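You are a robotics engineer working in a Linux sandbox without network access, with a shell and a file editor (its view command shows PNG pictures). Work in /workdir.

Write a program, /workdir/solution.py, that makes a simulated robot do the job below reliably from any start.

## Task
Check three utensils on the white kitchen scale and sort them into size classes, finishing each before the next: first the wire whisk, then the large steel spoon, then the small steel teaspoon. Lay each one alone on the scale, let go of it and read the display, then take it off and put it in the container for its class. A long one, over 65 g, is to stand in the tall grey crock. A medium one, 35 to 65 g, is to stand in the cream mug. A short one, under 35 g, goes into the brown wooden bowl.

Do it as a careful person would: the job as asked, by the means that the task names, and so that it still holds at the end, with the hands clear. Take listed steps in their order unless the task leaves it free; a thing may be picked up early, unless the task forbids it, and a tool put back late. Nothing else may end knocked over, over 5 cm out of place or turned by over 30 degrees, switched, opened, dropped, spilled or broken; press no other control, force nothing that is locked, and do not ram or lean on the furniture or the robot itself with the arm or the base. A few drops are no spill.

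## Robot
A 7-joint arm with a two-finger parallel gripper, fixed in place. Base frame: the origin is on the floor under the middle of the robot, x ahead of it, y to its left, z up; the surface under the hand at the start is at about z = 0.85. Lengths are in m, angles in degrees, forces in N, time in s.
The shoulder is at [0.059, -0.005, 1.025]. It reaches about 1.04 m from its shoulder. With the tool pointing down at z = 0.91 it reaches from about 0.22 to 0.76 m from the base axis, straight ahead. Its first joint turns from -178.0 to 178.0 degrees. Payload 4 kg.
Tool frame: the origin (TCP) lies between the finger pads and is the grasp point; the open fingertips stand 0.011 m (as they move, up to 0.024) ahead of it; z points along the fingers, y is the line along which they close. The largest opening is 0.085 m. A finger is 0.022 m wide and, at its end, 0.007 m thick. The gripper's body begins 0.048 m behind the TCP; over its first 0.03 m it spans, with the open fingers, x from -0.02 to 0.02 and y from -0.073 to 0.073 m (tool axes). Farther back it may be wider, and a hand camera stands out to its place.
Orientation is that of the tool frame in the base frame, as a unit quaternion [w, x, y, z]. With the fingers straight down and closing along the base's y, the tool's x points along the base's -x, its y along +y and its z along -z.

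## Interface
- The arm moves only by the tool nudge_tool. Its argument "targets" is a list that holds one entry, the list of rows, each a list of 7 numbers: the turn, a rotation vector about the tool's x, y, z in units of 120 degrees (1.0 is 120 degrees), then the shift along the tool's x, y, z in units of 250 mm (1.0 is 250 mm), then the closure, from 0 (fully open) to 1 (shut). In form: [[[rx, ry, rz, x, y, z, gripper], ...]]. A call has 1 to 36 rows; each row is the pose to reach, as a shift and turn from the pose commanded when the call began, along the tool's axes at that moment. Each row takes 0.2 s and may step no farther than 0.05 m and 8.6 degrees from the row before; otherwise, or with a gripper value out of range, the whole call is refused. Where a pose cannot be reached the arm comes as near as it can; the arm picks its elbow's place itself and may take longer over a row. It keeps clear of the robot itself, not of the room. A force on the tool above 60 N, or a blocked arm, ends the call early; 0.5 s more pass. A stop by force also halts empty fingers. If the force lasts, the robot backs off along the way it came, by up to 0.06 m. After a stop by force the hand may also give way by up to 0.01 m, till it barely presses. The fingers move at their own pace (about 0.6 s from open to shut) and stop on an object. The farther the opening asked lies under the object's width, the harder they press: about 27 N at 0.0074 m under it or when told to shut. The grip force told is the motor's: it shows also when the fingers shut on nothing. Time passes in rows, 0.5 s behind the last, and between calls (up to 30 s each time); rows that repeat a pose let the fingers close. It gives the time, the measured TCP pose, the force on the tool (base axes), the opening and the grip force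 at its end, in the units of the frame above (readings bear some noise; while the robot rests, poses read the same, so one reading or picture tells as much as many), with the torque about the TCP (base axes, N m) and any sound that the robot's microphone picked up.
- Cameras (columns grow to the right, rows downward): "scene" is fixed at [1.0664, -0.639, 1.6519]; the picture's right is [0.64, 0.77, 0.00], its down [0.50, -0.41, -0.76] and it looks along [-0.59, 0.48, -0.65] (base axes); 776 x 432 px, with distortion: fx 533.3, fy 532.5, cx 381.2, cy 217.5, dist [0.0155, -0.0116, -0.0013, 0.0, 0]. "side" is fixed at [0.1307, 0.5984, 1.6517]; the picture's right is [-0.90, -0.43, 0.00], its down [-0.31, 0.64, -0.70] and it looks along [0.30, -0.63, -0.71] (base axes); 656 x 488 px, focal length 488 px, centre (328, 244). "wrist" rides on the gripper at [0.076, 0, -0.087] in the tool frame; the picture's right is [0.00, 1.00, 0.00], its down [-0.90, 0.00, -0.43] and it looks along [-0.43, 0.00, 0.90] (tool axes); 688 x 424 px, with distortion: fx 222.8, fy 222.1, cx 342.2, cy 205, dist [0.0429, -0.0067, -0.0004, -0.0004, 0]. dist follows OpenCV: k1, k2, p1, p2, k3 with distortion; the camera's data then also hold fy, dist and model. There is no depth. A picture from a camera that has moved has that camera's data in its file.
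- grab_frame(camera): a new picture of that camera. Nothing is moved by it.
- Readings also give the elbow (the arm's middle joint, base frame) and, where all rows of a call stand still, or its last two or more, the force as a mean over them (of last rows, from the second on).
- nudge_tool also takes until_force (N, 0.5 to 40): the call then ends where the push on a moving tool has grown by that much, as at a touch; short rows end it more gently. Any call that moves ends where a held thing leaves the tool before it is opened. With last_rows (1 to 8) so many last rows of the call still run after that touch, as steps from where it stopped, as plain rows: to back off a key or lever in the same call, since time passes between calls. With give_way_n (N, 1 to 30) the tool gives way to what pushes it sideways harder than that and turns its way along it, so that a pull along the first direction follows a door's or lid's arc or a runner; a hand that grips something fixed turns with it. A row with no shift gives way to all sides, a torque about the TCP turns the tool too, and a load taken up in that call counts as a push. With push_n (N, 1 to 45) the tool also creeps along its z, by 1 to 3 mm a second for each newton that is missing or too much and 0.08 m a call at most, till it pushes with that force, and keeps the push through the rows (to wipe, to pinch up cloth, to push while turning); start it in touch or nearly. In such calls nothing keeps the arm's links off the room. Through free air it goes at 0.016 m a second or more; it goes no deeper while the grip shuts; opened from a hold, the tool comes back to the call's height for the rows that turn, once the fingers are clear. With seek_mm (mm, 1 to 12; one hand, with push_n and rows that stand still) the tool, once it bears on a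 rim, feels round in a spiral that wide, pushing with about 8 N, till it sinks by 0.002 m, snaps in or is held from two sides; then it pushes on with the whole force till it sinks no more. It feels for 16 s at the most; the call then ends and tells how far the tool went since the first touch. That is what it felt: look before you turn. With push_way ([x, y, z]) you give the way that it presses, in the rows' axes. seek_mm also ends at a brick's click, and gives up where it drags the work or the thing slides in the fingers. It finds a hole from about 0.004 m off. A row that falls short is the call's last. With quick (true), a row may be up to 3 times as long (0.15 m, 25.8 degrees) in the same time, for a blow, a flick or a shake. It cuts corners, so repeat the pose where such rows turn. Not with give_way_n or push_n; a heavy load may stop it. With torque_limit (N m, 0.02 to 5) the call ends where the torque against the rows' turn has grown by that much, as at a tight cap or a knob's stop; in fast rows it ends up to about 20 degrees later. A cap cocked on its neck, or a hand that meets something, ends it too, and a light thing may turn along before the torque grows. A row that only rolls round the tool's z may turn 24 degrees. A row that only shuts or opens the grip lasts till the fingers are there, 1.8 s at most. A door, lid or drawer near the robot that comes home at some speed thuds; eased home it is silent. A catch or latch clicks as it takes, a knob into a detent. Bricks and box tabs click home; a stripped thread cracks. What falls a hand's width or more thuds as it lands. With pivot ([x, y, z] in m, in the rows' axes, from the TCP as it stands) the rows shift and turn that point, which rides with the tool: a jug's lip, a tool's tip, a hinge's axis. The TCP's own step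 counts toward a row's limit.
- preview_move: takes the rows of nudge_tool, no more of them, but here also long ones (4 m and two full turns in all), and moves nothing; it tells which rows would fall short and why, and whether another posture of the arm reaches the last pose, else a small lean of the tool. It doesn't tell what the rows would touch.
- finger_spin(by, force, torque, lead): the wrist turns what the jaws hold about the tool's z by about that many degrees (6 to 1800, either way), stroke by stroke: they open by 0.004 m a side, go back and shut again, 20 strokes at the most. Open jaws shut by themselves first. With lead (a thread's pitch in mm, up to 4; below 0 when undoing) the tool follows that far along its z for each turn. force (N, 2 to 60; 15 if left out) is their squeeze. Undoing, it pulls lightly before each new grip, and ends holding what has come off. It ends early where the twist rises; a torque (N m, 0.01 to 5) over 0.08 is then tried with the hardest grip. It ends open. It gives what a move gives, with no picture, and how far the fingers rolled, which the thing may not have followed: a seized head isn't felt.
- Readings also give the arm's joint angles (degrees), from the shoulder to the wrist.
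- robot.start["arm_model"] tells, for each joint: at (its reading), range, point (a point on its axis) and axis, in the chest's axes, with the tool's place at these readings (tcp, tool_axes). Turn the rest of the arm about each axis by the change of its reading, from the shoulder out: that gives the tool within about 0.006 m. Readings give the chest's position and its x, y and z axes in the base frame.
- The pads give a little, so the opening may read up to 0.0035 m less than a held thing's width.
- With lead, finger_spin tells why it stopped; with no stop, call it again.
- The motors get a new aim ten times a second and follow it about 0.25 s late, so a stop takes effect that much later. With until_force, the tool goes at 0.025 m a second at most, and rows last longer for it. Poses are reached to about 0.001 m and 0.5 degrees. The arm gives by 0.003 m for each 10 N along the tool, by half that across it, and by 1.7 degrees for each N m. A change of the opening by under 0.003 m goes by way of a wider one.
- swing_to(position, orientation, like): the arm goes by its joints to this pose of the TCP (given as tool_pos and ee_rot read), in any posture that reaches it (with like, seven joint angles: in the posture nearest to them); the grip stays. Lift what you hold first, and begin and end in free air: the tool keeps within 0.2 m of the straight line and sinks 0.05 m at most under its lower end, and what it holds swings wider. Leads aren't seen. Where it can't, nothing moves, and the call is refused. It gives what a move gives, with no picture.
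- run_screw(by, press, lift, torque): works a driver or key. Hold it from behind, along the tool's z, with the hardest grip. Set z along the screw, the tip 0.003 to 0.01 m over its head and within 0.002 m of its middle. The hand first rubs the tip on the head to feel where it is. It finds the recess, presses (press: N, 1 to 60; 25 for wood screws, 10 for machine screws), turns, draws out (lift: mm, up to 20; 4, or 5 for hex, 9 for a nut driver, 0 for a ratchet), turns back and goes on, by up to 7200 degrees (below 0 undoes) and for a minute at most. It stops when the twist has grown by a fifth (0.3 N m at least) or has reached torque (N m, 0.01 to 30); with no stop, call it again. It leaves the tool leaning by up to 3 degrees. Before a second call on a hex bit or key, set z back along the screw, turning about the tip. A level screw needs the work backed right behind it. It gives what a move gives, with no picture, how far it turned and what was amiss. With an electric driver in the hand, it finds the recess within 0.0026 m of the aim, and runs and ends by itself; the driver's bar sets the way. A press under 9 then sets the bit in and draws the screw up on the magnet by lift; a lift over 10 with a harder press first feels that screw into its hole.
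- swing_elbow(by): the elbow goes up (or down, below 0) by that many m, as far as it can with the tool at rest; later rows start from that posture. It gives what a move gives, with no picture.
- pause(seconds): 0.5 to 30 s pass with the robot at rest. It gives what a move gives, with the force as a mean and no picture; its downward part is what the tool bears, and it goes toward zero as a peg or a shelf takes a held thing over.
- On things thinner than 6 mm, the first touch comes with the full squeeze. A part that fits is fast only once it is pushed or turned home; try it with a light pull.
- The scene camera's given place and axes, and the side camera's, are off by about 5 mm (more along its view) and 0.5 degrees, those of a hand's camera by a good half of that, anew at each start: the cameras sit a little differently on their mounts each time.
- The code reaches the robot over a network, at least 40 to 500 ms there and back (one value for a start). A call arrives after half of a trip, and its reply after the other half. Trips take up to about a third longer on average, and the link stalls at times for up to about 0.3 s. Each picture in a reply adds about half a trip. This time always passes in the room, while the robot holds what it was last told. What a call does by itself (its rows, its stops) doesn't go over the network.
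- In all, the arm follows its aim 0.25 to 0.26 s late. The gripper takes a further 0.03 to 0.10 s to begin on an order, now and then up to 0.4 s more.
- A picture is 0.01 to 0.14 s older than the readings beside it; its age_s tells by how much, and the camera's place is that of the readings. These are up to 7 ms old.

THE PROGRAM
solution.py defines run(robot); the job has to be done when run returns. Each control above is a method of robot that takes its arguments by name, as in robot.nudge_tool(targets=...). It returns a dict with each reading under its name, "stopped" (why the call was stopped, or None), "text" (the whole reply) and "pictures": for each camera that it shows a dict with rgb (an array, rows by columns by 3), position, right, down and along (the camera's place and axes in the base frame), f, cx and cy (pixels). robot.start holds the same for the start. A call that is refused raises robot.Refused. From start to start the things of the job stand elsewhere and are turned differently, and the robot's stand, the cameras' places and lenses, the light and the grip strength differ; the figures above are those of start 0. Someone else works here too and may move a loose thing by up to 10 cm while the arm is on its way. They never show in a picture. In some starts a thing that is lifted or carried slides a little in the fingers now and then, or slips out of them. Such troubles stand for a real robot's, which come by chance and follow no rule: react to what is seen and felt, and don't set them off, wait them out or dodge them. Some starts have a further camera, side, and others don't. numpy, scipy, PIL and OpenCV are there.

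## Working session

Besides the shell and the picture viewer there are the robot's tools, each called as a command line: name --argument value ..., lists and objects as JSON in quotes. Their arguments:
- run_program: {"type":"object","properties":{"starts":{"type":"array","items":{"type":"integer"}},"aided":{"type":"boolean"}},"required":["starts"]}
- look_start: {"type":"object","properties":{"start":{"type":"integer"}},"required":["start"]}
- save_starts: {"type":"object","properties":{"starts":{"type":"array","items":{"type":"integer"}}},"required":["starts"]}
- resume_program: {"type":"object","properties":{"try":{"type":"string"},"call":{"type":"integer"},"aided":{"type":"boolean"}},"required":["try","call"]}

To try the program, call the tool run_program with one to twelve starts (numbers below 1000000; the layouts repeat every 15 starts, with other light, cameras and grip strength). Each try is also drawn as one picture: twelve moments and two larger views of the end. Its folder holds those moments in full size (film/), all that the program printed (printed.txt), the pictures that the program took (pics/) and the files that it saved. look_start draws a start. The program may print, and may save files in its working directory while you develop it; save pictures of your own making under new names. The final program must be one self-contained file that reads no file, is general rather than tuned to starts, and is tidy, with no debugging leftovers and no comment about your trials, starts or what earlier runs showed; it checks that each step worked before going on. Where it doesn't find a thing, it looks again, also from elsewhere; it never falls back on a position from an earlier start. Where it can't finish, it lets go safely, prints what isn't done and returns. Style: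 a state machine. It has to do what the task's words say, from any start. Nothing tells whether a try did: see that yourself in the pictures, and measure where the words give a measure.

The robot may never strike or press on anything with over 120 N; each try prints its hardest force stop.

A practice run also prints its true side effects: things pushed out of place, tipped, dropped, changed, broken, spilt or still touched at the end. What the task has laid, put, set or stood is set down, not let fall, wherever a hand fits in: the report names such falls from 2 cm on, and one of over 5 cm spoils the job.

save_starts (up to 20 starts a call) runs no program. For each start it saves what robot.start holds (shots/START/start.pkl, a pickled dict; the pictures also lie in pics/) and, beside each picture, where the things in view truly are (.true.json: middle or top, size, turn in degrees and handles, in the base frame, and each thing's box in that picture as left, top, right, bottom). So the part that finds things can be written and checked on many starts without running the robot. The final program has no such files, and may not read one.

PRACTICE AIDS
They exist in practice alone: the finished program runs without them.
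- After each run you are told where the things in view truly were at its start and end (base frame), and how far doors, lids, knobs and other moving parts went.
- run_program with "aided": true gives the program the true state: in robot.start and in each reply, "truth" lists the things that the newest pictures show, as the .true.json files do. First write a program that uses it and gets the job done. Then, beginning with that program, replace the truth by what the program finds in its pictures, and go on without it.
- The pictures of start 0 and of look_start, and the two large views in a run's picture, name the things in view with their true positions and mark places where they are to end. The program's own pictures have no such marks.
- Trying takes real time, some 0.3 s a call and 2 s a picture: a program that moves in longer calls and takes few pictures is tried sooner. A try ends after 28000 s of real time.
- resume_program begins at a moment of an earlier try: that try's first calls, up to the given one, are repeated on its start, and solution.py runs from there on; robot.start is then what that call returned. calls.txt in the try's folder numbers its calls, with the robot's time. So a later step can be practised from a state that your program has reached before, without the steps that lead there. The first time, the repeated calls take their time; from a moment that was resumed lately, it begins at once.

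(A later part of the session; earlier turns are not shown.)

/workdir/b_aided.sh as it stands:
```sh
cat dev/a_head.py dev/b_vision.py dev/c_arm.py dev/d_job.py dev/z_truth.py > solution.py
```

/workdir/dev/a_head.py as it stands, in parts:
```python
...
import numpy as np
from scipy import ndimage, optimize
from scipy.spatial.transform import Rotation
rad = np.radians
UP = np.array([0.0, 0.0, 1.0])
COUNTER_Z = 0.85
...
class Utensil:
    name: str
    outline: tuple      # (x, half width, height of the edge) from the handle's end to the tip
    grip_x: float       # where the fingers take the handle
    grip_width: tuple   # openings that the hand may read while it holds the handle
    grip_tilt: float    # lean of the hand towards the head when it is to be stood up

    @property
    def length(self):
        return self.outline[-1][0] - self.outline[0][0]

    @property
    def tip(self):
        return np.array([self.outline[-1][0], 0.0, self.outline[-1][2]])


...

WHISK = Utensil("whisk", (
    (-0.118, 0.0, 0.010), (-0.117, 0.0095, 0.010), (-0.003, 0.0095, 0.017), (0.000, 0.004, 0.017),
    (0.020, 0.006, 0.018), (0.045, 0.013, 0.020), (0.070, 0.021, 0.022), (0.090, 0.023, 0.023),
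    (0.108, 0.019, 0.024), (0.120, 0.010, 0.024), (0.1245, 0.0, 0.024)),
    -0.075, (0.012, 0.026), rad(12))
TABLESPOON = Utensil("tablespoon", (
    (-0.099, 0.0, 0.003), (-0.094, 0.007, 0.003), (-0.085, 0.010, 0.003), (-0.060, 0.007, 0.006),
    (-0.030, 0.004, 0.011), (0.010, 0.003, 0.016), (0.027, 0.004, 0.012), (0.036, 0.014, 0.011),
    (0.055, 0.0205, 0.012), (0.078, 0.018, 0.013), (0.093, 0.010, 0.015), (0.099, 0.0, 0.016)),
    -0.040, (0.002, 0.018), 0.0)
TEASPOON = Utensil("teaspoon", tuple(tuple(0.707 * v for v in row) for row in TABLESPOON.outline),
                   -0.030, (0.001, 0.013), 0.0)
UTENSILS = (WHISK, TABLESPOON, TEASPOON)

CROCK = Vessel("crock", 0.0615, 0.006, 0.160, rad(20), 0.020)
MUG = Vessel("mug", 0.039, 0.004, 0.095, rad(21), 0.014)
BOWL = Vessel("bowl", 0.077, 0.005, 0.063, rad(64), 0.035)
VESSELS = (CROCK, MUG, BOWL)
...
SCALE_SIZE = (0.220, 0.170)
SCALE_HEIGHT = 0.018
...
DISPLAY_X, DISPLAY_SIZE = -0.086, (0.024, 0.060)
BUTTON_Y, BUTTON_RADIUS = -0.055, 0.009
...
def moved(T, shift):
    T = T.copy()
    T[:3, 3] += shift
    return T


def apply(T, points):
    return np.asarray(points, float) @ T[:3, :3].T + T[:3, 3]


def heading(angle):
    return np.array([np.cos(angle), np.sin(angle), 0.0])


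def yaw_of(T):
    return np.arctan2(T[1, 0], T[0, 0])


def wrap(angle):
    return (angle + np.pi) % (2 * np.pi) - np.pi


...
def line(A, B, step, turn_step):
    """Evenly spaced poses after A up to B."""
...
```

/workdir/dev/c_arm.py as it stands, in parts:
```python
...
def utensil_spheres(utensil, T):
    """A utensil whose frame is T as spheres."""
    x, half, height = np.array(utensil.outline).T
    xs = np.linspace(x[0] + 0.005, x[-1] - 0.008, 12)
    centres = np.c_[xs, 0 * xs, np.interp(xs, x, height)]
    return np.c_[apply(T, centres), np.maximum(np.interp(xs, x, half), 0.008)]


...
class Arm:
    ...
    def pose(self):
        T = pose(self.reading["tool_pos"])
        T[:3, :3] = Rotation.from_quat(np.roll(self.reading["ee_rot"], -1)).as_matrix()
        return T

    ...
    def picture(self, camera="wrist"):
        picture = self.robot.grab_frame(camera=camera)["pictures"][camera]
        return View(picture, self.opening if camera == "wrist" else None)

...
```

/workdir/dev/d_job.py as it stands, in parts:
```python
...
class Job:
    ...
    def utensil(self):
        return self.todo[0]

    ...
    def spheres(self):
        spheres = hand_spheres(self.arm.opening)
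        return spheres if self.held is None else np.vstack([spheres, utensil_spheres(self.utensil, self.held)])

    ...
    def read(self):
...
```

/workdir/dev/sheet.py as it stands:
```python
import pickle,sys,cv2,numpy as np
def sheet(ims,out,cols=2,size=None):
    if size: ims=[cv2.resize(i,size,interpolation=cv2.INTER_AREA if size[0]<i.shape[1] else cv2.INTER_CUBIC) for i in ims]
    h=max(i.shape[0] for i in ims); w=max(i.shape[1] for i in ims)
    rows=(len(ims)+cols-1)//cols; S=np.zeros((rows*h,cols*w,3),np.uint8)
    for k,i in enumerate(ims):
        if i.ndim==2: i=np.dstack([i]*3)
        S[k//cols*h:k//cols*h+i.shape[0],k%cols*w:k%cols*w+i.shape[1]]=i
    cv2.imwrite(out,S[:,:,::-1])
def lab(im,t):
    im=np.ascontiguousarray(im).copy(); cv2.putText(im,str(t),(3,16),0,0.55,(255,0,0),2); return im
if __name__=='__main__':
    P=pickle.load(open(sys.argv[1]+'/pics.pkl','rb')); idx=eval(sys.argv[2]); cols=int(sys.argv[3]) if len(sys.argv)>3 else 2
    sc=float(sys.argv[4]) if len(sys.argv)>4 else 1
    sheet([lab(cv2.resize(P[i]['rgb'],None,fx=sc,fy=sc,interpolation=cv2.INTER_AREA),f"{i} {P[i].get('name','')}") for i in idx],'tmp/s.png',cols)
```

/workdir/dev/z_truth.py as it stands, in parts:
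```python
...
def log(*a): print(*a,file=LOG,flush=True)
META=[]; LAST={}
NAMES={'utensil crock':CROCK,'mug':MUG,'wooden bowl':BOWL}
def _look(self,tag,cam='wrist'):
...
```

```bash
cd /workdir; cat > dev/b1_view.py <<'E'
# ---------------------------------------------------------------- pictures

# The left finger's outline in the wrist picture, with the hand shut and fully open.
FINGER_SHUT = np.array([(346, 226), (316, 226), (300, 268), (250, 280), (50, 424), (346, 424), (346, 320), (346, 290)])
FINGER_OPEN = np.array([(268, 240), (238, 240), (175, 298), (104, 316), (-30, 424), (262, 424), (244, 326), (268, 294)])


class View:
    """A picture with its camera. The wrist camera's own hand is masked out."""

    def __init__(self, picture, opening=None):
        self.position = np.array(picture["position"], float)
        self.axes = np.array([picture["right"], picture["down"], picture["along"]], float)
        self.focal = np.array([picture["f"], picture.get("fy", picture["f"])])
        self.centre = np.array([picture["cx"], picture["cy"]])
        self.dist = np.array(picture.get("dist", np.zeros(5)), float)
        self.rgb = np.array(picture["rgb"], np.float32)
        self.clear = np.ones(self.rgb.shape[:2], np.float32)
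        if opening is not None:
            left = FINGER_SHUT + (FINGER_OPEN - FINGER_SHUT) * np.clip(opening / 0.085, 0, 1)
            right = left * (-1, 1) + (2 * self.centre[0] + 3, 0)
            for finger in (left, right):
                cv2.fillPoly(self.clear, [finger.round().astype(np.int32)], 0)
            self.clear[364:, 230:460] = 0
        # The colour cast, from the nearly grey pixels, which are mostly counter.
        pixels = self.rgb[::4, ::4][self.clear[::4, ::4] > 0]
        high, low = pixels.max(axis=1), pixels.min(axis=1)
        grey = pixels[(high - low < 0.25 * high) & (high > 50) & (high < 245)]
        logs = np.log(grey + 8) if len(grey) > 200 else np.zeros((1, 3))
        self.cast = np.median(logs - logs.mean(axis=1, keepdims=True), axis=0).astype(np.float32)

    def project(self, points):
        """Pixel columns and rows of points, and the length that a pixel covers there."""
        x, y, depth = np.moveaxis((np.asarray(points) - self.position) @ self.axes.T, -1, 0)
        ahead = depth > 0.45 * np.hypot(x, y)
        depth = np.where(ahead, depth, 1.0)
        x, y = x / depth, y / depth
        k1, k2, p1, p2, k3 = self.dist
        r2 = x * x + y * y
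        radial = 1 + r2 * (k1 + r2 * (k2 + r2 * k3))
        u = self.focal[0] * (x * radial + 2 * p1 * x * y + p2 * (r2 + 2 * x * x)) + self.centre[0]
        v = self.focal[1] * (y * radial + p1 * (r2 + 2 * y * y) + 2 * p2 * x * y) + self.centre[1]
        return np.where(ahead, u - 0.5, -9), np.where(ahead, v - 0.5, -9), depth / self.focal[0]

    def hide(self, spheres):
        """Mask out what spheres (x, y, z, radius) in the base frame cover."""
        for u, v, pixel, radius in zip(*self.project(spheres[:, :3]), spheres[:, 3]):
            if (u, v) != (-9, -9):
                cv2.circle(self.clear, (int(u), int(v)), int(radius / pixel) + 3, 0, -1)

    def sample(self, points):
        """Log colours, free of the cast, at a 2-D array of points, and how well each is seen."""
        u, v, pixel = (a.astype(np.float32) for a in self.project(points))
        colours = cv2.remap(self.rgb, u, v, cv2.INTER_LINEAR, borderMode=cv2.BORDER_REPLICATE)
        seen = cv2.remap(self.clear, u, v, cv2.INTER_LINEAR) > 0.99
        ray = self.position - points
        steepness = np.abs(ray[..., 2]) / np.linalg.norm(ray, axis=-1)
        return np.log(colours + 8) - self.cast, (seen * steepness ** 2 * (0.002 / pixel) ** 2).astype(np.float32)


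def grid(T, half_x, half_y, step):
    """Points on the xy plane of frame T: rows run along its y, columns along its x."""
    xs, ys = (np.arange(-round(half / step), round(half / step) + 1) * step for half in (half_x, half_y))
    return apply(T, np.dstack([*np.meshgrid(xs, ys), np.zeros((len(ys), len(xs)))]))


E
cat > dev/data.py <<'E'
import pickle,glob,cv2,numpy as np,sys
sys.path.insert(0,'/workdir/dev')
from sheet import sheet,lab
def load(*parts):
    ns={'__name__':'sol'}
    import types; m=types.ModuleType('sol'); sys.modules['sol']=m
    exec(compile(''.join(open('/workdir/dev/'+p+'.py').read() for p in parts),'sol','exec'),m.__dict__); return m
def runs(pat):
    out=[]
    for p in pat.split():
        out+=sorted(glob.glob('/workdir/runs/'+p+'*'),key=lambda d:int(d.split('start')[1].split('_')[0]))
    return out
def meta(d):
    M=pickle.load(open(d+'/meta.pkl','rb'))
    for i,m in enumerate(M): m['file']=f'{d}/v{i:03d}.png'; m['i']=i
    return M
def view(S,m):
    p=dict(m,rgb=cv2.imread(m['file'])[:,:,::-1]); v=S.View(p,m['opening'] if m['cam']=='wrist' else None)
    if m.get('held') is not None and m['cam']=='wrist' and hasattr(S,'utensil_spheres'):
        u=[u for u in S.UTENSILS if u.name==m['utensil']][0]; v.hide(S.utensil_spheres(u,m['tool']@m['held']))
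    return v
def true_pose(S,m,n):
    t=m['truth'].get(n)
    if t is None: return None
    c=np.array(t['centre']); y=np.radians(t['yaw'])
    if n=='mug': c=c-0.019*S.heading(y)
    if n=='kitchen scale': y+=np.pi/2
    return S.pose(np.r_[c[:2],0.868 if c[2]>0.8735 and n in('teaspoon','tablespoon') or c[2]>0.878 and n=='whisk' else 0.85],y)
def u8(l): return np.clip(np.exp(l)-8,0,255).astype(np.uint8)
E
cat > tmp/avg.py <<'E'
import sys; sys.path.insert(0,'dev')
from data import *
S=load('a_head','b1_view')
ims=[]
for u,z in ((S.WHISK,0.018),(S.TABLESPOON,0.01),(S.TEASPOON,0.007)):
    acc=[]
    for d in runs('006 007'):
        for m in meta(d):
            if m['tag']=='read' and m['utensil']==u.name:
                T=true_pose(S,m,u.name); G=S.grid(S.moved(T,S.UP*z),0.14,0.032,0.0004); acc.append(view(S,m).sample(G)[0])
    # align on the first by shift
    ref=acc[0].mean(2); out=[]; sh=[]
    for a in acc:
        g=a.mean(2); hp=lambda x:x-cv2.GaussianBlur(x,(0,0),20)
        r=cv2.matchTemplate(hp(g),hp(ref)[20:-20,20:-20],cv2.TM_CCORR); j,i=np.unravel_index(r.argmax(),r.shape); sh.append((j-20,i-20))
    sh=np.array(sh); sh=sh-sh.mean(0).round().astype(int); print(u.name,sh.tolist())
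    A=np.mean([np.roll(a,(-s[0],-s[1]),(0,1)) for a,s in zip(acc,sh)],0); im=cv2.resize(u8(A+0.1),None,fx=2,fy=2,interpolation=cv2.INTER_CUBIC)
    for x,h,_ in u.outline:
        for s in (-1,1): cv2.circle(im,(int(701+x*5000),int(161+s*h*5000)),2,(255,0,0),-1)
    for x in range(-130,131,10): cv2.line(im,(701+x*5,0),(701+x*5,14 if x%50==0 else 6),(0,0,255),1)
    ims.append(im)
M=meta(runs('006')[0]); row=[]
for i in (13,15,38):
    v=view(S,M[i]); im=v.rgb.copy(); im[v.clear==0]+=(60,0,0); row.append(cv2.resize(np.clip(im,0,255).astype(np.uint8),(467,288)))
ims.append(np.hstack(row))
sheet(ims,'tmp/s.png',1)
E
python3 tmp/avg.py
```

```text
whisk [[4, 8], [-4, 12], [-3, -3], [2, -4], [2, -9], [0, -2], [-5, -4], [8, 0]]
tablespoon [[3, 6], [-4, 6], [-5, 1], [1, -1], [3, -7], [0, -1], [-5, -5], [6, 4]]
teaspoon [[3, 4], [-3, 3], [1, -2], [-3, -4], [-5, -4], [6, 4]]
```

View /workdir/tmp/s.png

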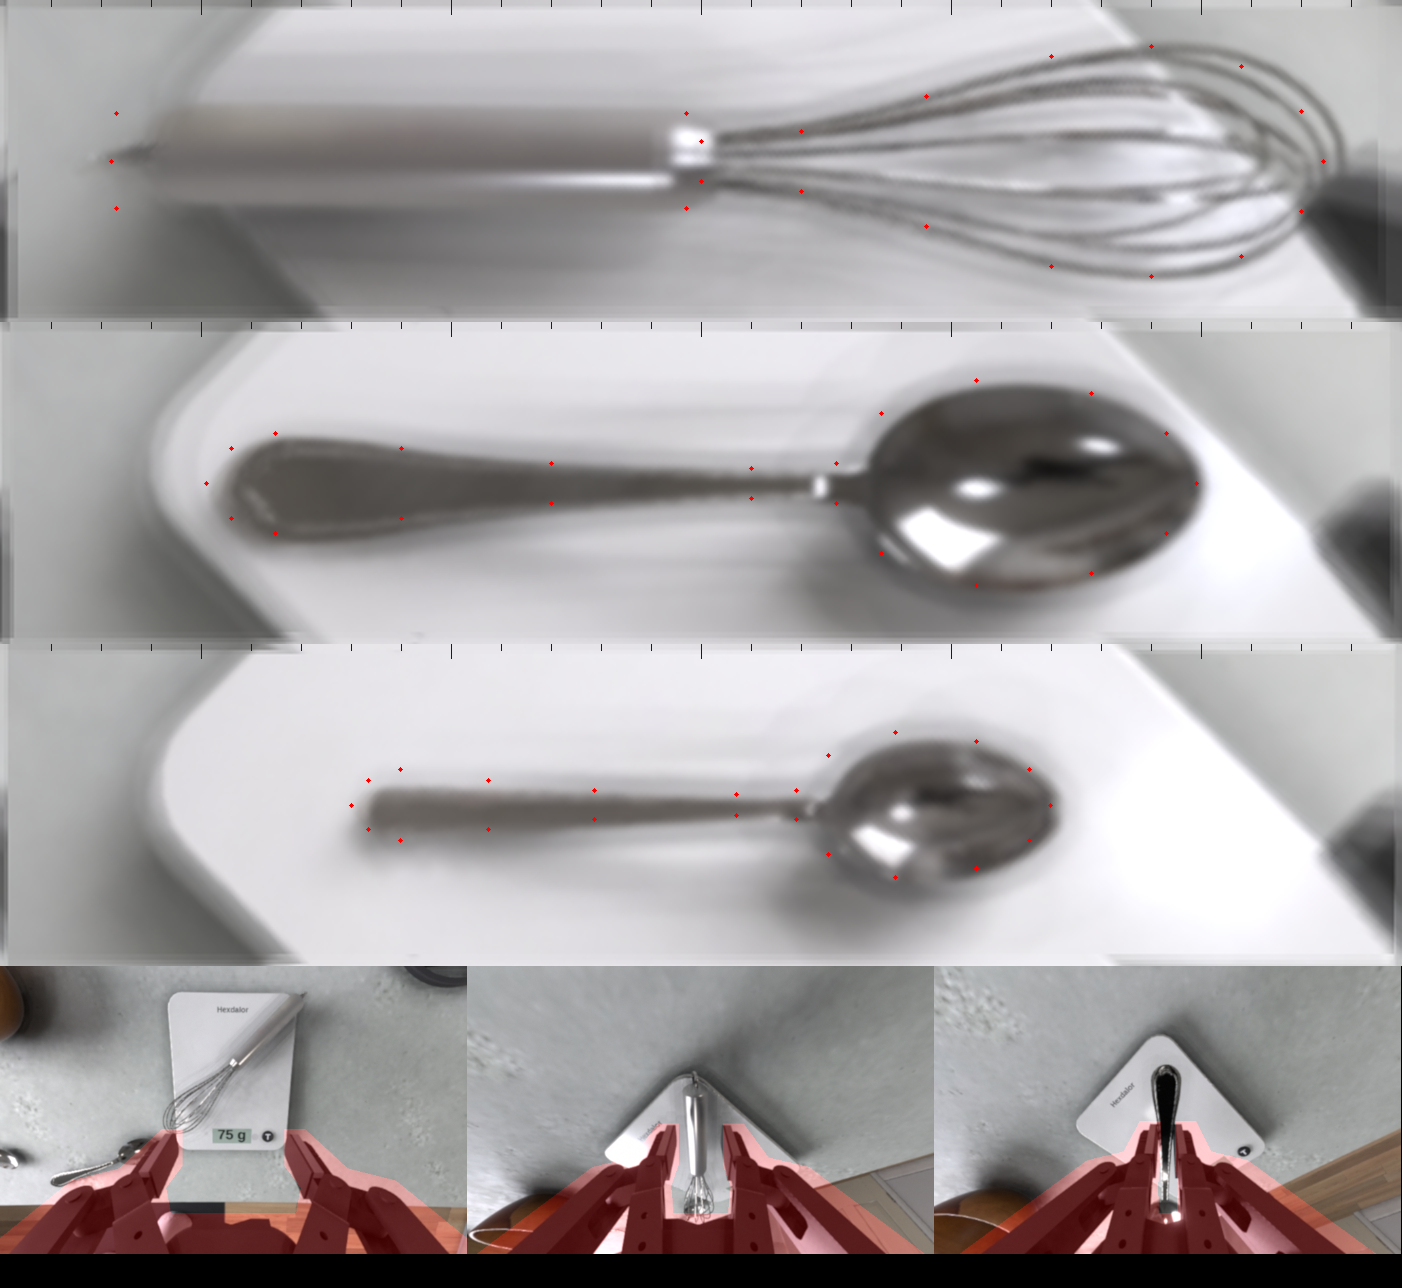

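```bash
cd /workdir; python3 - <<'E'
import re
s=open('dev/a_head.py').read()
a=s.index('WHISK = Utensil'); b=s.index('UTENSILS = ')
s=s[:a]+'''WHISK = Utensil("whisk", (
    (-0.113, 0.0, 0.010), (-0.111, 0.010, 0.010), (-0.007, 0.010, 0.016), (-0.005, 0.0055, 0.016),
    (0.003, 0.0045, 0.017), (0.020, 0.0065, 0.018), (0.045, 0.013, 0.020), (0.070, 0.020, 0.022),
    (0.092, 0.023, 0.023), (0.110, 0.0195, 0.024), (0.121, 0.011, 0.024), (0.125, 0.0, 0.024)),
    0.020, -0.075, (0.012, 0.026), rad(12))
TABLESPOON = Utensil("tablespoon", (
    (-0.098, 0.0, 0.003), (-0.094, 0.006, 0.003), (-0.083, 0.0105, 0.003), (-0.062, 0.008, 0.006),
    (-0.030, 0.0048, 0.011), (0.015, 0.0022, 0.016), (0.030, 0.003, 0.011), (0.037, 0.0125, 0.010),
    (0.048, 0.0185, 0.010), (0.062, 0.0205, 0.011), (0.078, 0.018, 0.012), (0.092, 0.0105, 0.013),
    (0.099, 0.0, 0.014)),
    0.030, -0.040, (0.004, 0.022), 0.0)
TEASPOON = Utensil("teaspoon", (
    (-0.070, 0.0, 0.002), (-0.067, 0.0042, 0.002), (-0.030, 0.0035, 0.007), (0.012, 0.0018, 0.011),
    (0.023, 0.0025, 0.008), (0.030, 0.0095, 0.007), (0.037, 0.0128, 0.007), (0.045, 0.014, 0.008),
    (0.058, 0.0115, 0.009), (0.066, 0.007, 0.010), (0.070, 0.0, 0.010)),
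    0.023, -0.030, (0.003, 0.013), 0.0)
'''+s[b:]
s=s.replace("    grip_x: float ","    neck_x: float       # where the head begins\n    grip_x: float ")
open('dev/a_head.py','w').write(s)
E
sed -i 's/from scipy import ndimage, optimize/from scipy import fft, ndimage, optimize/' dev/a_head.py
cat > dev/b2_find.py <<'E'
# ---------------------------------------------------------------- finding things by their edges

def edges_along(corners, part, spacing=0.002):
    """Rows (x, y, angle of the normal, part) along a line through the corners."""
    corners = np.array(corners, float)
    run = np.r_[0, np.cumsum(np.linalg.norm(np.diff(corners, axis=0), axis=1))]
    marks = np.linspace(0, run[-1], max(2, int(run[-1] / spacing)) + 1)
    ends = np.c_[np.interp(marks, run, corners[:, 0]), np.interp(marks, run, corners[:, 1])]
    dx, dy = np.diff(ends, axis=0).T
    return np.c_[(ends[1:] + ends[:-1]) / 2, np.arctan2(dy, dx) + np.pi / 2, np.full(len(dx), part)]


def arc(centre, radius, start, end):
    angles = np.linspace(start, end, 24)
    return np.c_[centre[0] + radius * np.cos(angles), centre[1] + radius * np.sin(angles)]


def vessel_edges(vessel):
    """Both edges of the rim, in four quarters."""
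    return np.vstack([edges_along(arc((0, 0), radius, k * np.pi / 2, (k + 1) * np.pi / 2), k)
                      for k in range(4) for radius in (vessel.radius, vessel.radius - vessel.wall)])


def scale_edges():
    """Parts: the long sides, the short sides, and the display with the button."""
    x, y = np.array(SCALE_SIZE) / 2
    dx, dy = np.array(DISPLAY_SIZE) / 2
    edges = [edges_along(arc((DISPLAY_X, BUTTON_Y), BUTTON_RADIUS, 0, 2 * np.pi), 2, 0.001)]
    for side in (-1, 1):
        edges += [edges_along([(0.018 - x, side * y), (x - 0.018, side * y)], 0),
                  edges_along([(side * x, 0.018 - y), (side * x, y - 0.018)], 1),
                  edges_along([(DISPLAY_X + side * dx, -dy), (DISPLAY_X + side * dx, dy)], 2),
                  edges_along([(DISPLAY_X - dx, side * dy), (DISPLAY_X + dx, side * dy)], 2)]
    return np.vstack(edges)


def utensil_edges(utensil):
    """Parts: the handle, the two sides of the head, and the tip."""
    outline = np.array(utensil.outline)[:, :2]
    handle, head = outline[outline[:, 0] <= utensil.neck_x], outline[outline[:, 0] >= utensil.neck_x]
    edges = []
    for part, side in ((1, -1), (2, 1)):
        edges += [edges_along(handle * (1, side), 0), edges_along(head[:-2] * (1, side), part),
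                  edges_along(head[-3:] * (1, side), 3)]
    return np.vstack(edges)


class EdgeMap:
    """What several views show of a surface: its colours and the strength and direction of its edges.

    An edge is a complex number of size 0 to 1 with twice its normal's angle, so that it matches
    whether the thing is lighter or darker than its ground.
    """

    def __init__(self, views, T, half_x, half_y, step, relief=None):
        self.frame, self.step = T, step
        points = grid(T, half_x, half_y, step)
        self.middle = (np.array(points.shape[1::-1]) - 1) / 2
        if relief is not None:
            points[..., 2] += np.interp((np.arange(points.shape[1]) - self.middle[0]) * step, *relief)
        edges, colours, total = 0, 0, 0
        for view in views:
            colour, weight = view.sample(points)
            weight = cv2.erode(weight, np.ones((3, 3)))
            slope = (cv2.Sobel(colour, -1, 1, 0) + 1j * cv2.Sobel(colour, -1, 0, 1)) / 8
            tensor = ndimage.gaussian_filter((slope ** 2).mean(axis=2), 0.7)
            energy = ndimage.gaussian_filter((np.abs(slope) ** 2).mean(axis=2), 0.7)
            edges = edges + weight * tensor / (energy + EDGE_SLOPE ** 2)
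            colours = colours + weight[..., None] * colour
            total = total + weight
        self.seen = total > 0.02
        self.edges = (edges / (total + 0.02)).astype(np.complex64)
        self.colours = colours / (total[..., None] + 1e-9)

    def at(self, layer, place, points):
        """A layer's values at points given about a place (x, y, yaw) on the map."""
        spots = (place[0] + 1j * place[1] + (points[:, 0] + 1j * points[:, 1]) * np.exp(1j * place[2])) / self.step
        return ndimage.map_coordinates(layer, [spots.imag + self.middle[1], spots.real + self.middle[0]], order=1)

    def agreement(self, edges, place):
        return (self.at(self.edges, place, edges) * np.exp(-2j * (edges[:, 2] + place[2]))).real

    def part_scores(self, edges, place):
        """Mean agreement of each part, and the share of it that is in sight."""
        parts = edges[:, 3].astype(int)
        seen = np.bincount(parts, self.at(self.seen.astype(np.float32), place, edges))
        return np.bincount(parts, self.agreement(edges, place)) / np.maximum(seen, 1), seen / np.bincount(parts)

    def peaks(self, edges, turns, count, within=None):
        """The places at which the edges fit best, and fit better than just around."""
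        reach = int(np.hypot(edges[:, 0], edges[:, 1]).max() / self.step) + 2
        shape = [fft.next_fast_len(size + reach) for size in self.edges.shape]
        spectrum = fft.fft2(self.edges - ndimage.gaussian_filter(self.edges, 0.012 / self.step), shape)
        weights = part_weights(edges)
        best, best_turn = np.full(self.edges.shape, -1, np.float32), np.zeros(self.edges.shape)
        for turn in turns:
            spots = -(edges[:, 0] + 1j * edges[:, 1]) * np.exp(1j * turn) / self.step
            kernel = np.zeros(shape, np.complex64)
            np.add.at(kernel, (np.rint(spots.imag).astype(int), np.rint(spots.real).astype(int)),
                      weights * np.exp(-2j * (edges[:, 2] + turn)))
            score = fft.ifft2(spectrum * fft.fft2(kernel)).real[:best.shape[0], :best.shape[1]]
            best_turn[score > best] = turn
            best = np.maximum(best, score)
        tops = best == ndimage.maximum_filter(best, int(0.016 / self.step) | 1)
        rows, columns = np.nonzero(tops)
        places = np.c_[(np.c_[columns, rows] - self.middle) * self.step, best_turn[tops]]
        places = places[np.argsort(-best[tops])]
        return [place for place in places if within is None or within(self.pose_at(place)[:3, 3])][:count]

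    def settle(self, edges, place):
        """The nearby place with the best fit."""
        weights, unit = part_weights(edges), np.array([0.002, 0.002, 0.025])
        found = optimize.minimize(lambda d: -weights @ self.agreement(edges, place + d * unit), np.zeros(3),
                                  method="Nelder-Mead",
                                  options={"initial_simplex": np.eye(4, 3, -1), "xatol": 0.08, "fatol": 1e-3})
        return place + found.x * unit

    def pose_at(self, place):
        return self.frame @ pose((place[0], place[1], 0), place[2])


def part_weights(edges):
    parts = edges[:, 3].astype(int)
    weights = np.bincount(parts)[parts] ** -0.5
    return weights / weights.sum()


EDGE_SLOPE = 0.025
WORK_AREA = pose((0.45, 0.05, COUNTER_Z)), 0.55, 0.85


def within_reach(point):
    return 0.16 < np.hypot(*point[:2]) < 0.98


def search(views, edges, height, turns, step, near=None, span=0.15, count=6):
    """Likely poses of a thing, all over the work area or within a span of a pose."""
    if near is None:
        T, half_x, half_y = WORK_AREA
        within = within_reach
    else:
        T, half_x = pose(near[:3, 3]), span + np.hypot(edges[:, 0], edges[:, 1]).max()
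        half_y = half_x
        within = lambda point: np.linalg.norm((point - near[:3, 3])[:2]) <= span
    chart = EdgeMap(views, moved(T, UP * height), half_x, half_y, step)
    return [moved(chart.pose_at(place), -UP * height) for place in chart.peaks(edges, turns, count, within)]


def tint(colours):
    """How red and how yellow the middle one of some log colours is."""
    red, green, blue = np.median(colours, axis=0)
    return red - green, (red + green) / 2 - blue


def judge_vessel(views, vessel, T):
    edges = vessel_edges(vessel)
    chart = EdgeMap(views, moved(pose(T[:3, 3]), UP * vessel.height), vessel.radius + 0.02, vessel.radius + 0.02, 0.0015)
    place = chart.settle(edges, np.zeros(3))
    scores, seen = chart.part_scores(edges, place)
    ring = arc((0, 0), vessel.radius - 0.009, 0, 2 * np.pi)
    shown = chart.at(chart.seen.astype(np.float32), place, ring) > 0.9
    if seen.mean() < 0.6 or not shown.any():
        return 0.0, T, None
    colours = np.transpose([chart.at(chart.colours[..., k], place, ring[shown]) for k in range(3)])
    red, yellow = tint(colours)
    score = np.mean(np.maximum(scores[seen > 0.3], 0.01) ** 0.5) ** 2
    return score, moved(pose(chart.pose_at(place)[:3, 3]), -UP * vessel.height), (red, yellow, np.median(colours))


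def judge_scale(views, T):
    edges = scale_edges()
    chart = EdgeMap(views, moved(T, UP * SCALE_HEIGHT), 0.13, 0.105, 0.0015)
    place = chart.settle(edges, np.zeros(3))
    scores, seen = chart.part_scores(edges, place)
    return np.prod(np.maximum(scores, 0.01)) ** (1 / 3), moved(chart.pose_at(place), -UP * SCALE_HEIGHT), (*scores, *seen)


def judge_utensil(views, utensil, T):
    edges = utensil_edges(utensil)
    x, half, height = np.array(utensil.outline).T
    chart = EdgeMap(views, T, x[-1] + 0.03, 0.045, 0.001, (x, height))
    place = chart.settle(edges, np.zeros(3))
    scores, seen = chart.part_scores(edges, place)
    around = edges.copy()
    around[:, :2] = edges[:, :2] + 0.011 * np.sign(edges[:, 1:2]) * np.c_[np.cos(edges[:, 2]), np.sin(edges[:, 2])] * np.sign(np.sin(edges[:, 2:3]))
    clutter = np.mean(np.abs(chart.at(chart.edges, place, around)))
    spine = np.c_[np.linspace(x[0], x[-1], 30), np.zeros(30)]
    red, yellow = tint(np.transpose([chart.at(chart.colours[..., k], place, spine) for k in range(3)]))
    return np.prod(np.maximum(scores, 0.01)) ** (1 / 4), chart.pose_at(place), (*scores, seen.min(), clutter, red, yellow)


E
cat > tmp/ev1.py <<'E'
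import sys,time; sys.path.insert(0,'dev')
from data import *
S=load('a_head','b1_view','b2_find'); np.set_printoptions(precision=2,suppress=True,linewidth=200)
what=sys.argv[1]
for d in runs(sys.argv[2]):
    M=[m for m in meta(d) if m['tag']=='survey'][:7]; V=[view(S,m) for m in M if m['cam']=='wrist']; tr={}
    for m in M: tr.update(m['truth'])
    m=dict(truth=tr); t0=time.time(); print(d.split('start')[1],end='')
    def rep(name,J):
        T=true_pose(S,m,name); J=sorted(J,key=lambda j:-j[0])
        ok=lambda j:np.linalg.norm((j[1]-T)[:2,3])<0.015 and (name in('mug','utensil crock','wooden bowl') or abs(S.wrap(S.yaw_of(j[1])-S.yaw_of(T)))<0.2)
        g=[j for j in J if ok(j)]; b=[j for j in J if not ok(j)]
        f=lambda j:f"{j[0]:.2f} {np.array(j[2]) if j[2] else ''}"
        print(f"\t{name[-5:]}",(f(g[0])+f" e{1000*np.linalg.norm((g[0][1]-T)[:2,3]):.0f}") if g else 'MISS',' | ',f(b[0]) if b else '',end='' if what!='u' else '\n')
    if what=='v':
        for v,n in zip(S.VESSELS,('utensil crock','mug','wooden bowl')):
            rep(n,[S.judge_vessel(V,v,T) for T in S.search(V,S.vessel_edges(v),v.height,[0],0.003)])
    if what=='s': rep('kitchen scale',[S.judge_scale(V,T) for T in S.search(V,S.scale_edges(),0.018,np.radians(np.arange(0,360,4)),0.003)])
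    if what=='u':
        for u in S.UTENSILS:
            rep(u.name,[S.judge_utensil(V,u,T) for T in S.search(V,S.utensil_edges(u),u.outline[-4][2],np.radians(np.arange(0,360,4)),0.0025,count=10)])
    print('  %.1fs'%(time.time()-t0)) if what!='u' else 0
E
python3 tmp/ev1.py v "006 007"; python3 tmp/ev1.py s "006 007"
```

```text
0	crock 0.76 [0.02 0.02 5.13] e7  |  0.69 [0.22 0.14 4.78]	mug 0.67 [0.08 0.22 5.07] e5  |  0.43 [0.69 0.37 4.3 ]	 bowl 0.88 [0.49 0.79 4.26] e5  |  0.33 [0.03 0.03 5.06]  3.8s
1	crock 0.78 [0.05 0.07 4.96] e1  |  0.77 [0.49 0.81 4.24]	mug 0.69 [0.08 0.23 5.06] e2  |  0.49 [0.38 0.61 4.34]	 bowl 0.92 [0.61 0.95 4.14] e3  |  0.65 [0.05 0.06 4.97]  2.4s
2	crock 0.77 [0.01 0.01 4.53] e6  |  0.84 [0.15 0.1  4.4 ]	mug 0.77 [0.08 0.24 4.87] e4  |  0.47 [0.37 0.59 4.  ]	 bowl 0.90 [0.5  0.81 4.07] e5  |  0.84 [0.15 0.09 4.39]  1.9s
3	crock 0.82 [0.01 0.01 4.76] e1  |  0.43 [0.3  0.43 4.47]	mug 0.88 [0.08 0.23 4.63] e1  |  0.40 [-0.   -0.03  3.43]	 bowl 0.90 [0.45 0.69 4.1 ] e5  |  0.32 [0.08 0.04 4.88]  2.3s
4	crock 0.69 [0.02 0.02 5.19] e7  |  0.89 [0.12 0.09 4.86]	mug 0.42 [0.03 0.11 5.15] e8  |  0.83 [0.03 0.06 4.84]	 bowl 0.81 [0.43 0.73 4.45] e12  |  0.84 [0.08 0.07 4.89]  1.7s
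5	crock 0.75 [0.01 0.02 4.72] e3  |  0.49 [0.27 0.25 4.63]	mug 0.78 [0.07 0.22 4.83] e3  |  0.35 [0.23 0.12 3.36]	 bowl 0.85 [0.57 0.91 4.2 ] e4  |  0.77 [0.18 0.1  4.52]  1.6s
6	crock 0.82 [0.01 0.02 4.85] e6  |  0.51 [0.51 0.67 4.3 ]	mug 0.80 [0.07 0.2  4.73] e4  |  0.35 [0.07 0.03 3.75]	 bowl 0.91 [0.48 0.72 4.08] e5  |  0.39 [0.01 0.01 5.11]  2.0s
7	crock 0.81 [-0.    0.01  4.46] e2  |  0.80 [0.27 0.18 4.4 ]	mug 0.86 [0.07 0.23 4.5 ] e0  |  0.36 [0.14 0.17 5.35]	 bowl 0.90 [0.49 0.8  3.94] e2  |  0.37 [0.02 0.04 4.63]  2.2s
8	crock 0.79 [0.   0.02 4.95] e2  |  0.50 [0.31 0.15 4.8 ]	mug 0.77 [0.07 0.21 5.01] e1  |  0.37 [0.49 0.22 4.43]	 bowl 0.83 [0.43 0.73 4.28] e3  |  0.69 [0.15 0.08 4.89]  1.9s
9	crock 0.75 [0.02 0.03 5.  ] e7  |  0.49 [0.33 0.27 4.72]	mug 0.55 [0.05 0.16 4.81] e8  |  0.43 [0.11 0.01 3.53]	 bowl 0.86 [0.45 0.75 4.22] e9  |  0.78 [0.11 0.08 4.92]  1.9s
10	crock 0.80 [0.04 0.07 4.89] e6  |  0.60 [0.42 0.75 4.41]	mug 0.71 [0.09 0.24 4.72] e6  |  0.32 [0.18 0.29 4.38]	 bowl 0.89 [0.48 0.76 4.19] e6  |  0.41 [0.01 0.02 5.09]  1.8s
0	scale 0.85 [0.94 0.89 0.73 1.   1.   1.  ] e5  |  0.32 [0.39 0.62 0.13 1.   1.   1.  ]  1.0s
1	scale 0.82 [0.95 0.86 0.69 1.   1.   1.  ] e3  |  0.26 [0.79 0.17 0.14 1.   1.   1.  ]  1.1s
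2	scale 0.87 [0.98 0.91 0.75 0.5  1.   1.  ] e4  |  0.29 [0.77 0.19 0.16 1.   1.   1.  ]  1.4s
3	scale 0.83 [0.89 0.85 0.77 1.   1.   1.  ] e1  |  0.38 [0.81 0.55 0.12 1.   1.   1.  ]  1.4s
4	scale 0.84 [0.92 0.85 0.75 1.   1.   1.  ] e6  |  0.34 [0.76 0.3  0.17 1.   1.   1.  ]  1.5s
5	scale 0.86 [0.95 0.83 0.81 1.   1.   1.  ] e2  |  0.33 [0.34 0.63 0.17 1.   1.   1.  ]  1.3s
6	scale 0.89 [0.94 0.93 0.81 1.   1.   1.  ] e2  |  0.36 [0.21 0.83 0.27 1.   1.   1.  ]  1.2s
7	scale 0.88 [0.94 0.91 0.8  1.   1.   1.  ] e0  |  0.38 [0.3  0.82 0.22 1.   1.   1.  ]  1.4s
8	scale 0.87 [0.94 0.88 0.81 1.   1.   1.  ] e2  |  0.35 [0.42 0.63 0.16 1.   1.   1.  ]  1.4s
9	scale 0.87 [0.96 0.87 0.8  1.   1.   1.  ] e4  |  0.28 [0.31 0.31 0.23 1.   1.   1.  ]  1.3s
10	scale 0.88 [0.94 0.93 0.78 1.   1.   1.  ] e5  |  0.29 [0.77 0.2  0.15 1.   1.   1.  ]  1.5s
```

```bash
cd /workdir; time python3 tmp/ev1.py u "006 007"
```

```text
0	whisk MISS  |  0.46 [ 0.33  0.59  0.44  0.52  1.    0.18 -0.02  0.01]
	spoon 0.71 [0.76 0.71 0.84 0.57 1.   0.19 0.01 0.01] e5  |  0.46 [0.23 0.74 0.51 0.52 1.   0.27 0.   0.  ]
	spoon 0.66 [0.72 0.85 0.76 0.4  1.   0.17 0.02 0.03] e5  |  0.61 [0.66 0.48 0.58 0.77 1.   0.19 0.02 0.02]
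1	whisk 0.51 [0.44 0.46 0.66 0.52 1.   0.18 0.02 0.03] e4  |  0.32 [0.3  0.16 0.33 0.67 1.   0.16 0.04 0.05]
	spoon 0.64 [0.61 0.63 0.65 0.67 1.   0.18 0.06 0.07] e1  |  0.41 [0.12 0.71 0.76 0.44 0.76 0.23 0.73 0.95]
	spoon 0.71 [0.72 0.69 0.78 0.67 1.   0.18 0.03 0.02] e4  |  0.45 [0.57 0.27 0.4  0.67 1.   0.17 0.05 0.07]
2	whisk 0.47 [0.35 0.56 0.62 0.39 1.   0.22 0.02 0.02] e6  |  0.54 [0.46 0.57 0.52 0.62 1.   0.35 0.   0.  ]
	spoon 0.59 [0.71 0.71 0.4  0.59 1.   0.26 0.03 0.05] e4  |  0.52 [0.39 0.51 0.58 0.63 1.   0.26 0.05 0.09]
	spoon 0.72 [0.73 0.81 0.88 0.52 1.   0.17 0.03 0.04] e4  |  0.59 [0.49 0.58 0.54 0.77 1.   0.26 0.01 0.02]
3	whisk 0.65 [0.51 0.71 0.68 0.73 1.   0.22 0.02 0.01] e2  |  0.27 [0.14 0.28 0.42 0.3  1.   0.26 0.2  0.19]
	spoon 0.74 [0.76 0.64 0.8  0.75 1.   0.19 0.03 0.04] e1  |  0.39 [0.4  0.25 0.38 0.62 1.   0.06 0.03 0.02]
	spoon 0.78 [0.71 0.89 0.71 0.83 1.   0.16 0.04 0.05] e3  |  0.50 [0.7  0.53 0.65 0.27 1.   0.29 0.03 0.04]
4	whisk 0.36 [0.43 0.39 0.4  0.27 1.   0.22 0.02 0.02] e5  |  0.44 [0.26 0.51 0.7  0.41 1.   0.23 0.05 0.06]
	spoon 0.49 [0.52 0.55 0.54 0.37 1.   0.15 0.02 0.04] e8  |  0.46 [0.42 0.55 0.42 0.46 1.   0.34 0.02 0.  ]
	spoon 0.66 [0.65 0.76 0.51 0.74 1.   0.31 0.03 0.03] e6  |  0.45 [0.49 0.47 0.38 0.45 1.   0.13 0.01 0.02]
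5	whisk 0.52 [ 0.55  0.71  0.39  0.5   1.    0.28 -0.    0.01] e6  |  0.33 [0.25 0.83 0.28 0.21 1.   0.18 0.18 0.3 ]
	spoon 0.66 [0.66 0.53 0.81 0.66 1.   0.18 0.02 0.03] e3  |  0.35 [ 0.4   0.16  0.62  0.39  1.    0.07 -0.   -0.01]
	spoon 0.73 [ 0.69  0.76  0.84  0.62  1.    0.16  0.   -0.01] e2  |  0.46 [0.47 0.44 0.46 0.45 1.   0.19 0.01 0.03]
6	whisk 0.45 [0.53 0.62 0.24 0.53 1.   0.26 0.   0.  ] e3  |  0.34 [0.27 0.19 0.78 0.34 1.   0.22 0.14 0.14]
	spoon 0.73 [0.55 0.78 0.88 0.74 1.   0.16 0.04 0.06] e4  |  0.37 [ 0.23  0.19  0.84  0.51  1.    0.09 -0.01 -0.05]
	spoon 0.64 [ 0.38  0.69  0.86  0.73  1.    0.19 -0.01 -0.05] e3  |  0.56 [0.4  0.65 0.65 0.6  1.   0.2  0.03 0.02]
7	whisk 0.47 [0.32 0.52 0.5  0.59 1.   0.27 0.   0.03] e9  |  0.49 [0.43 0.68 0.39 0.49 1.   0.16 0.01 0.02]
	spoon 0.73 [0.69 0.91 0.74 0.6  1.   0.25 0.02 0.07] e2  |  0.44 [ 0.1   0.52  0.88  0.8   1.    0.27 -0.01 -0.02]
	spoon 0.77 [0.84 0.92 0.64 0.73 1.   0.18 0.01 0.  ] e1  |  0.49 [0.62 0.48 0.33 0.6  1.   0.25 0.   0.03]
8	whisk 0.45 [ 0.46  0.5   0.42  0.41  1.    0.2  -0.01 -0.  ] e5  |  0.54 [0.44 0.52 0.55 0.66 1.   0.14 0.   0.01]
	spoon 0.69 [0.7  0.71 0.57 0.81 1.   0.19 0.01 0.03] e1  |  0.45 [0.62 0.53 0.38 0.33 1.   0.21 0.01 0.02]
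	spoon 0.69 [0.76 0.76 0.64 0.62 1.   0.18 0.01 0.03] e0  |  0.52 [ 0.53  0.58  0.6   0.4   1.    0.25 -0.    0.01]
9	whisk 0.47 [0.39 0.54 0.46 0.52 1.   0.15 0.01 0.02] e3  |  0.24 [0.23 0.5  0.37 0.08 1.   0.22 0.06 0.09]
	spoon 0.58 [0.58 0.76 0.54 0.48 1.   0.15 0.01 0.04] e5  |  0.28 [0.16 0.47 0.22 0.37 1.   0.19 0.   0.  ]
	spoon 0.64 [0.7  0.38 0.84 0.77 1.   0.18 0.02 0.02] e4  |  0.37 [0.32 0.61 0.44 0.21 1.   0.11 0.1  0.13]
10	whisk 0.53 [0.52 0.46 0.56 0.59 1.   0.18 0.03 0.02] e5  |  0.32 [0.27 0.56 0.18 0.39 1.   0.14 0.04 0.04]
	spoon 0.60 [0.57 0.64 0.63 0.55 1.   0.2  0.02 0.03] e6  |  0.38 [0.37 0.52 0.16 0.67 1.   0.1  0.03 0.04]
	spoon 0.69 [0.67 0.6  0.72 0.79 1.   0.14 0.03 0.05] e4  |  0.42 [0.55 0.25 0.38 0.57 1.   0.19 0.01 0.03]
real	1m22.945s
user	1m7.749s
sys	0m13.994s
```

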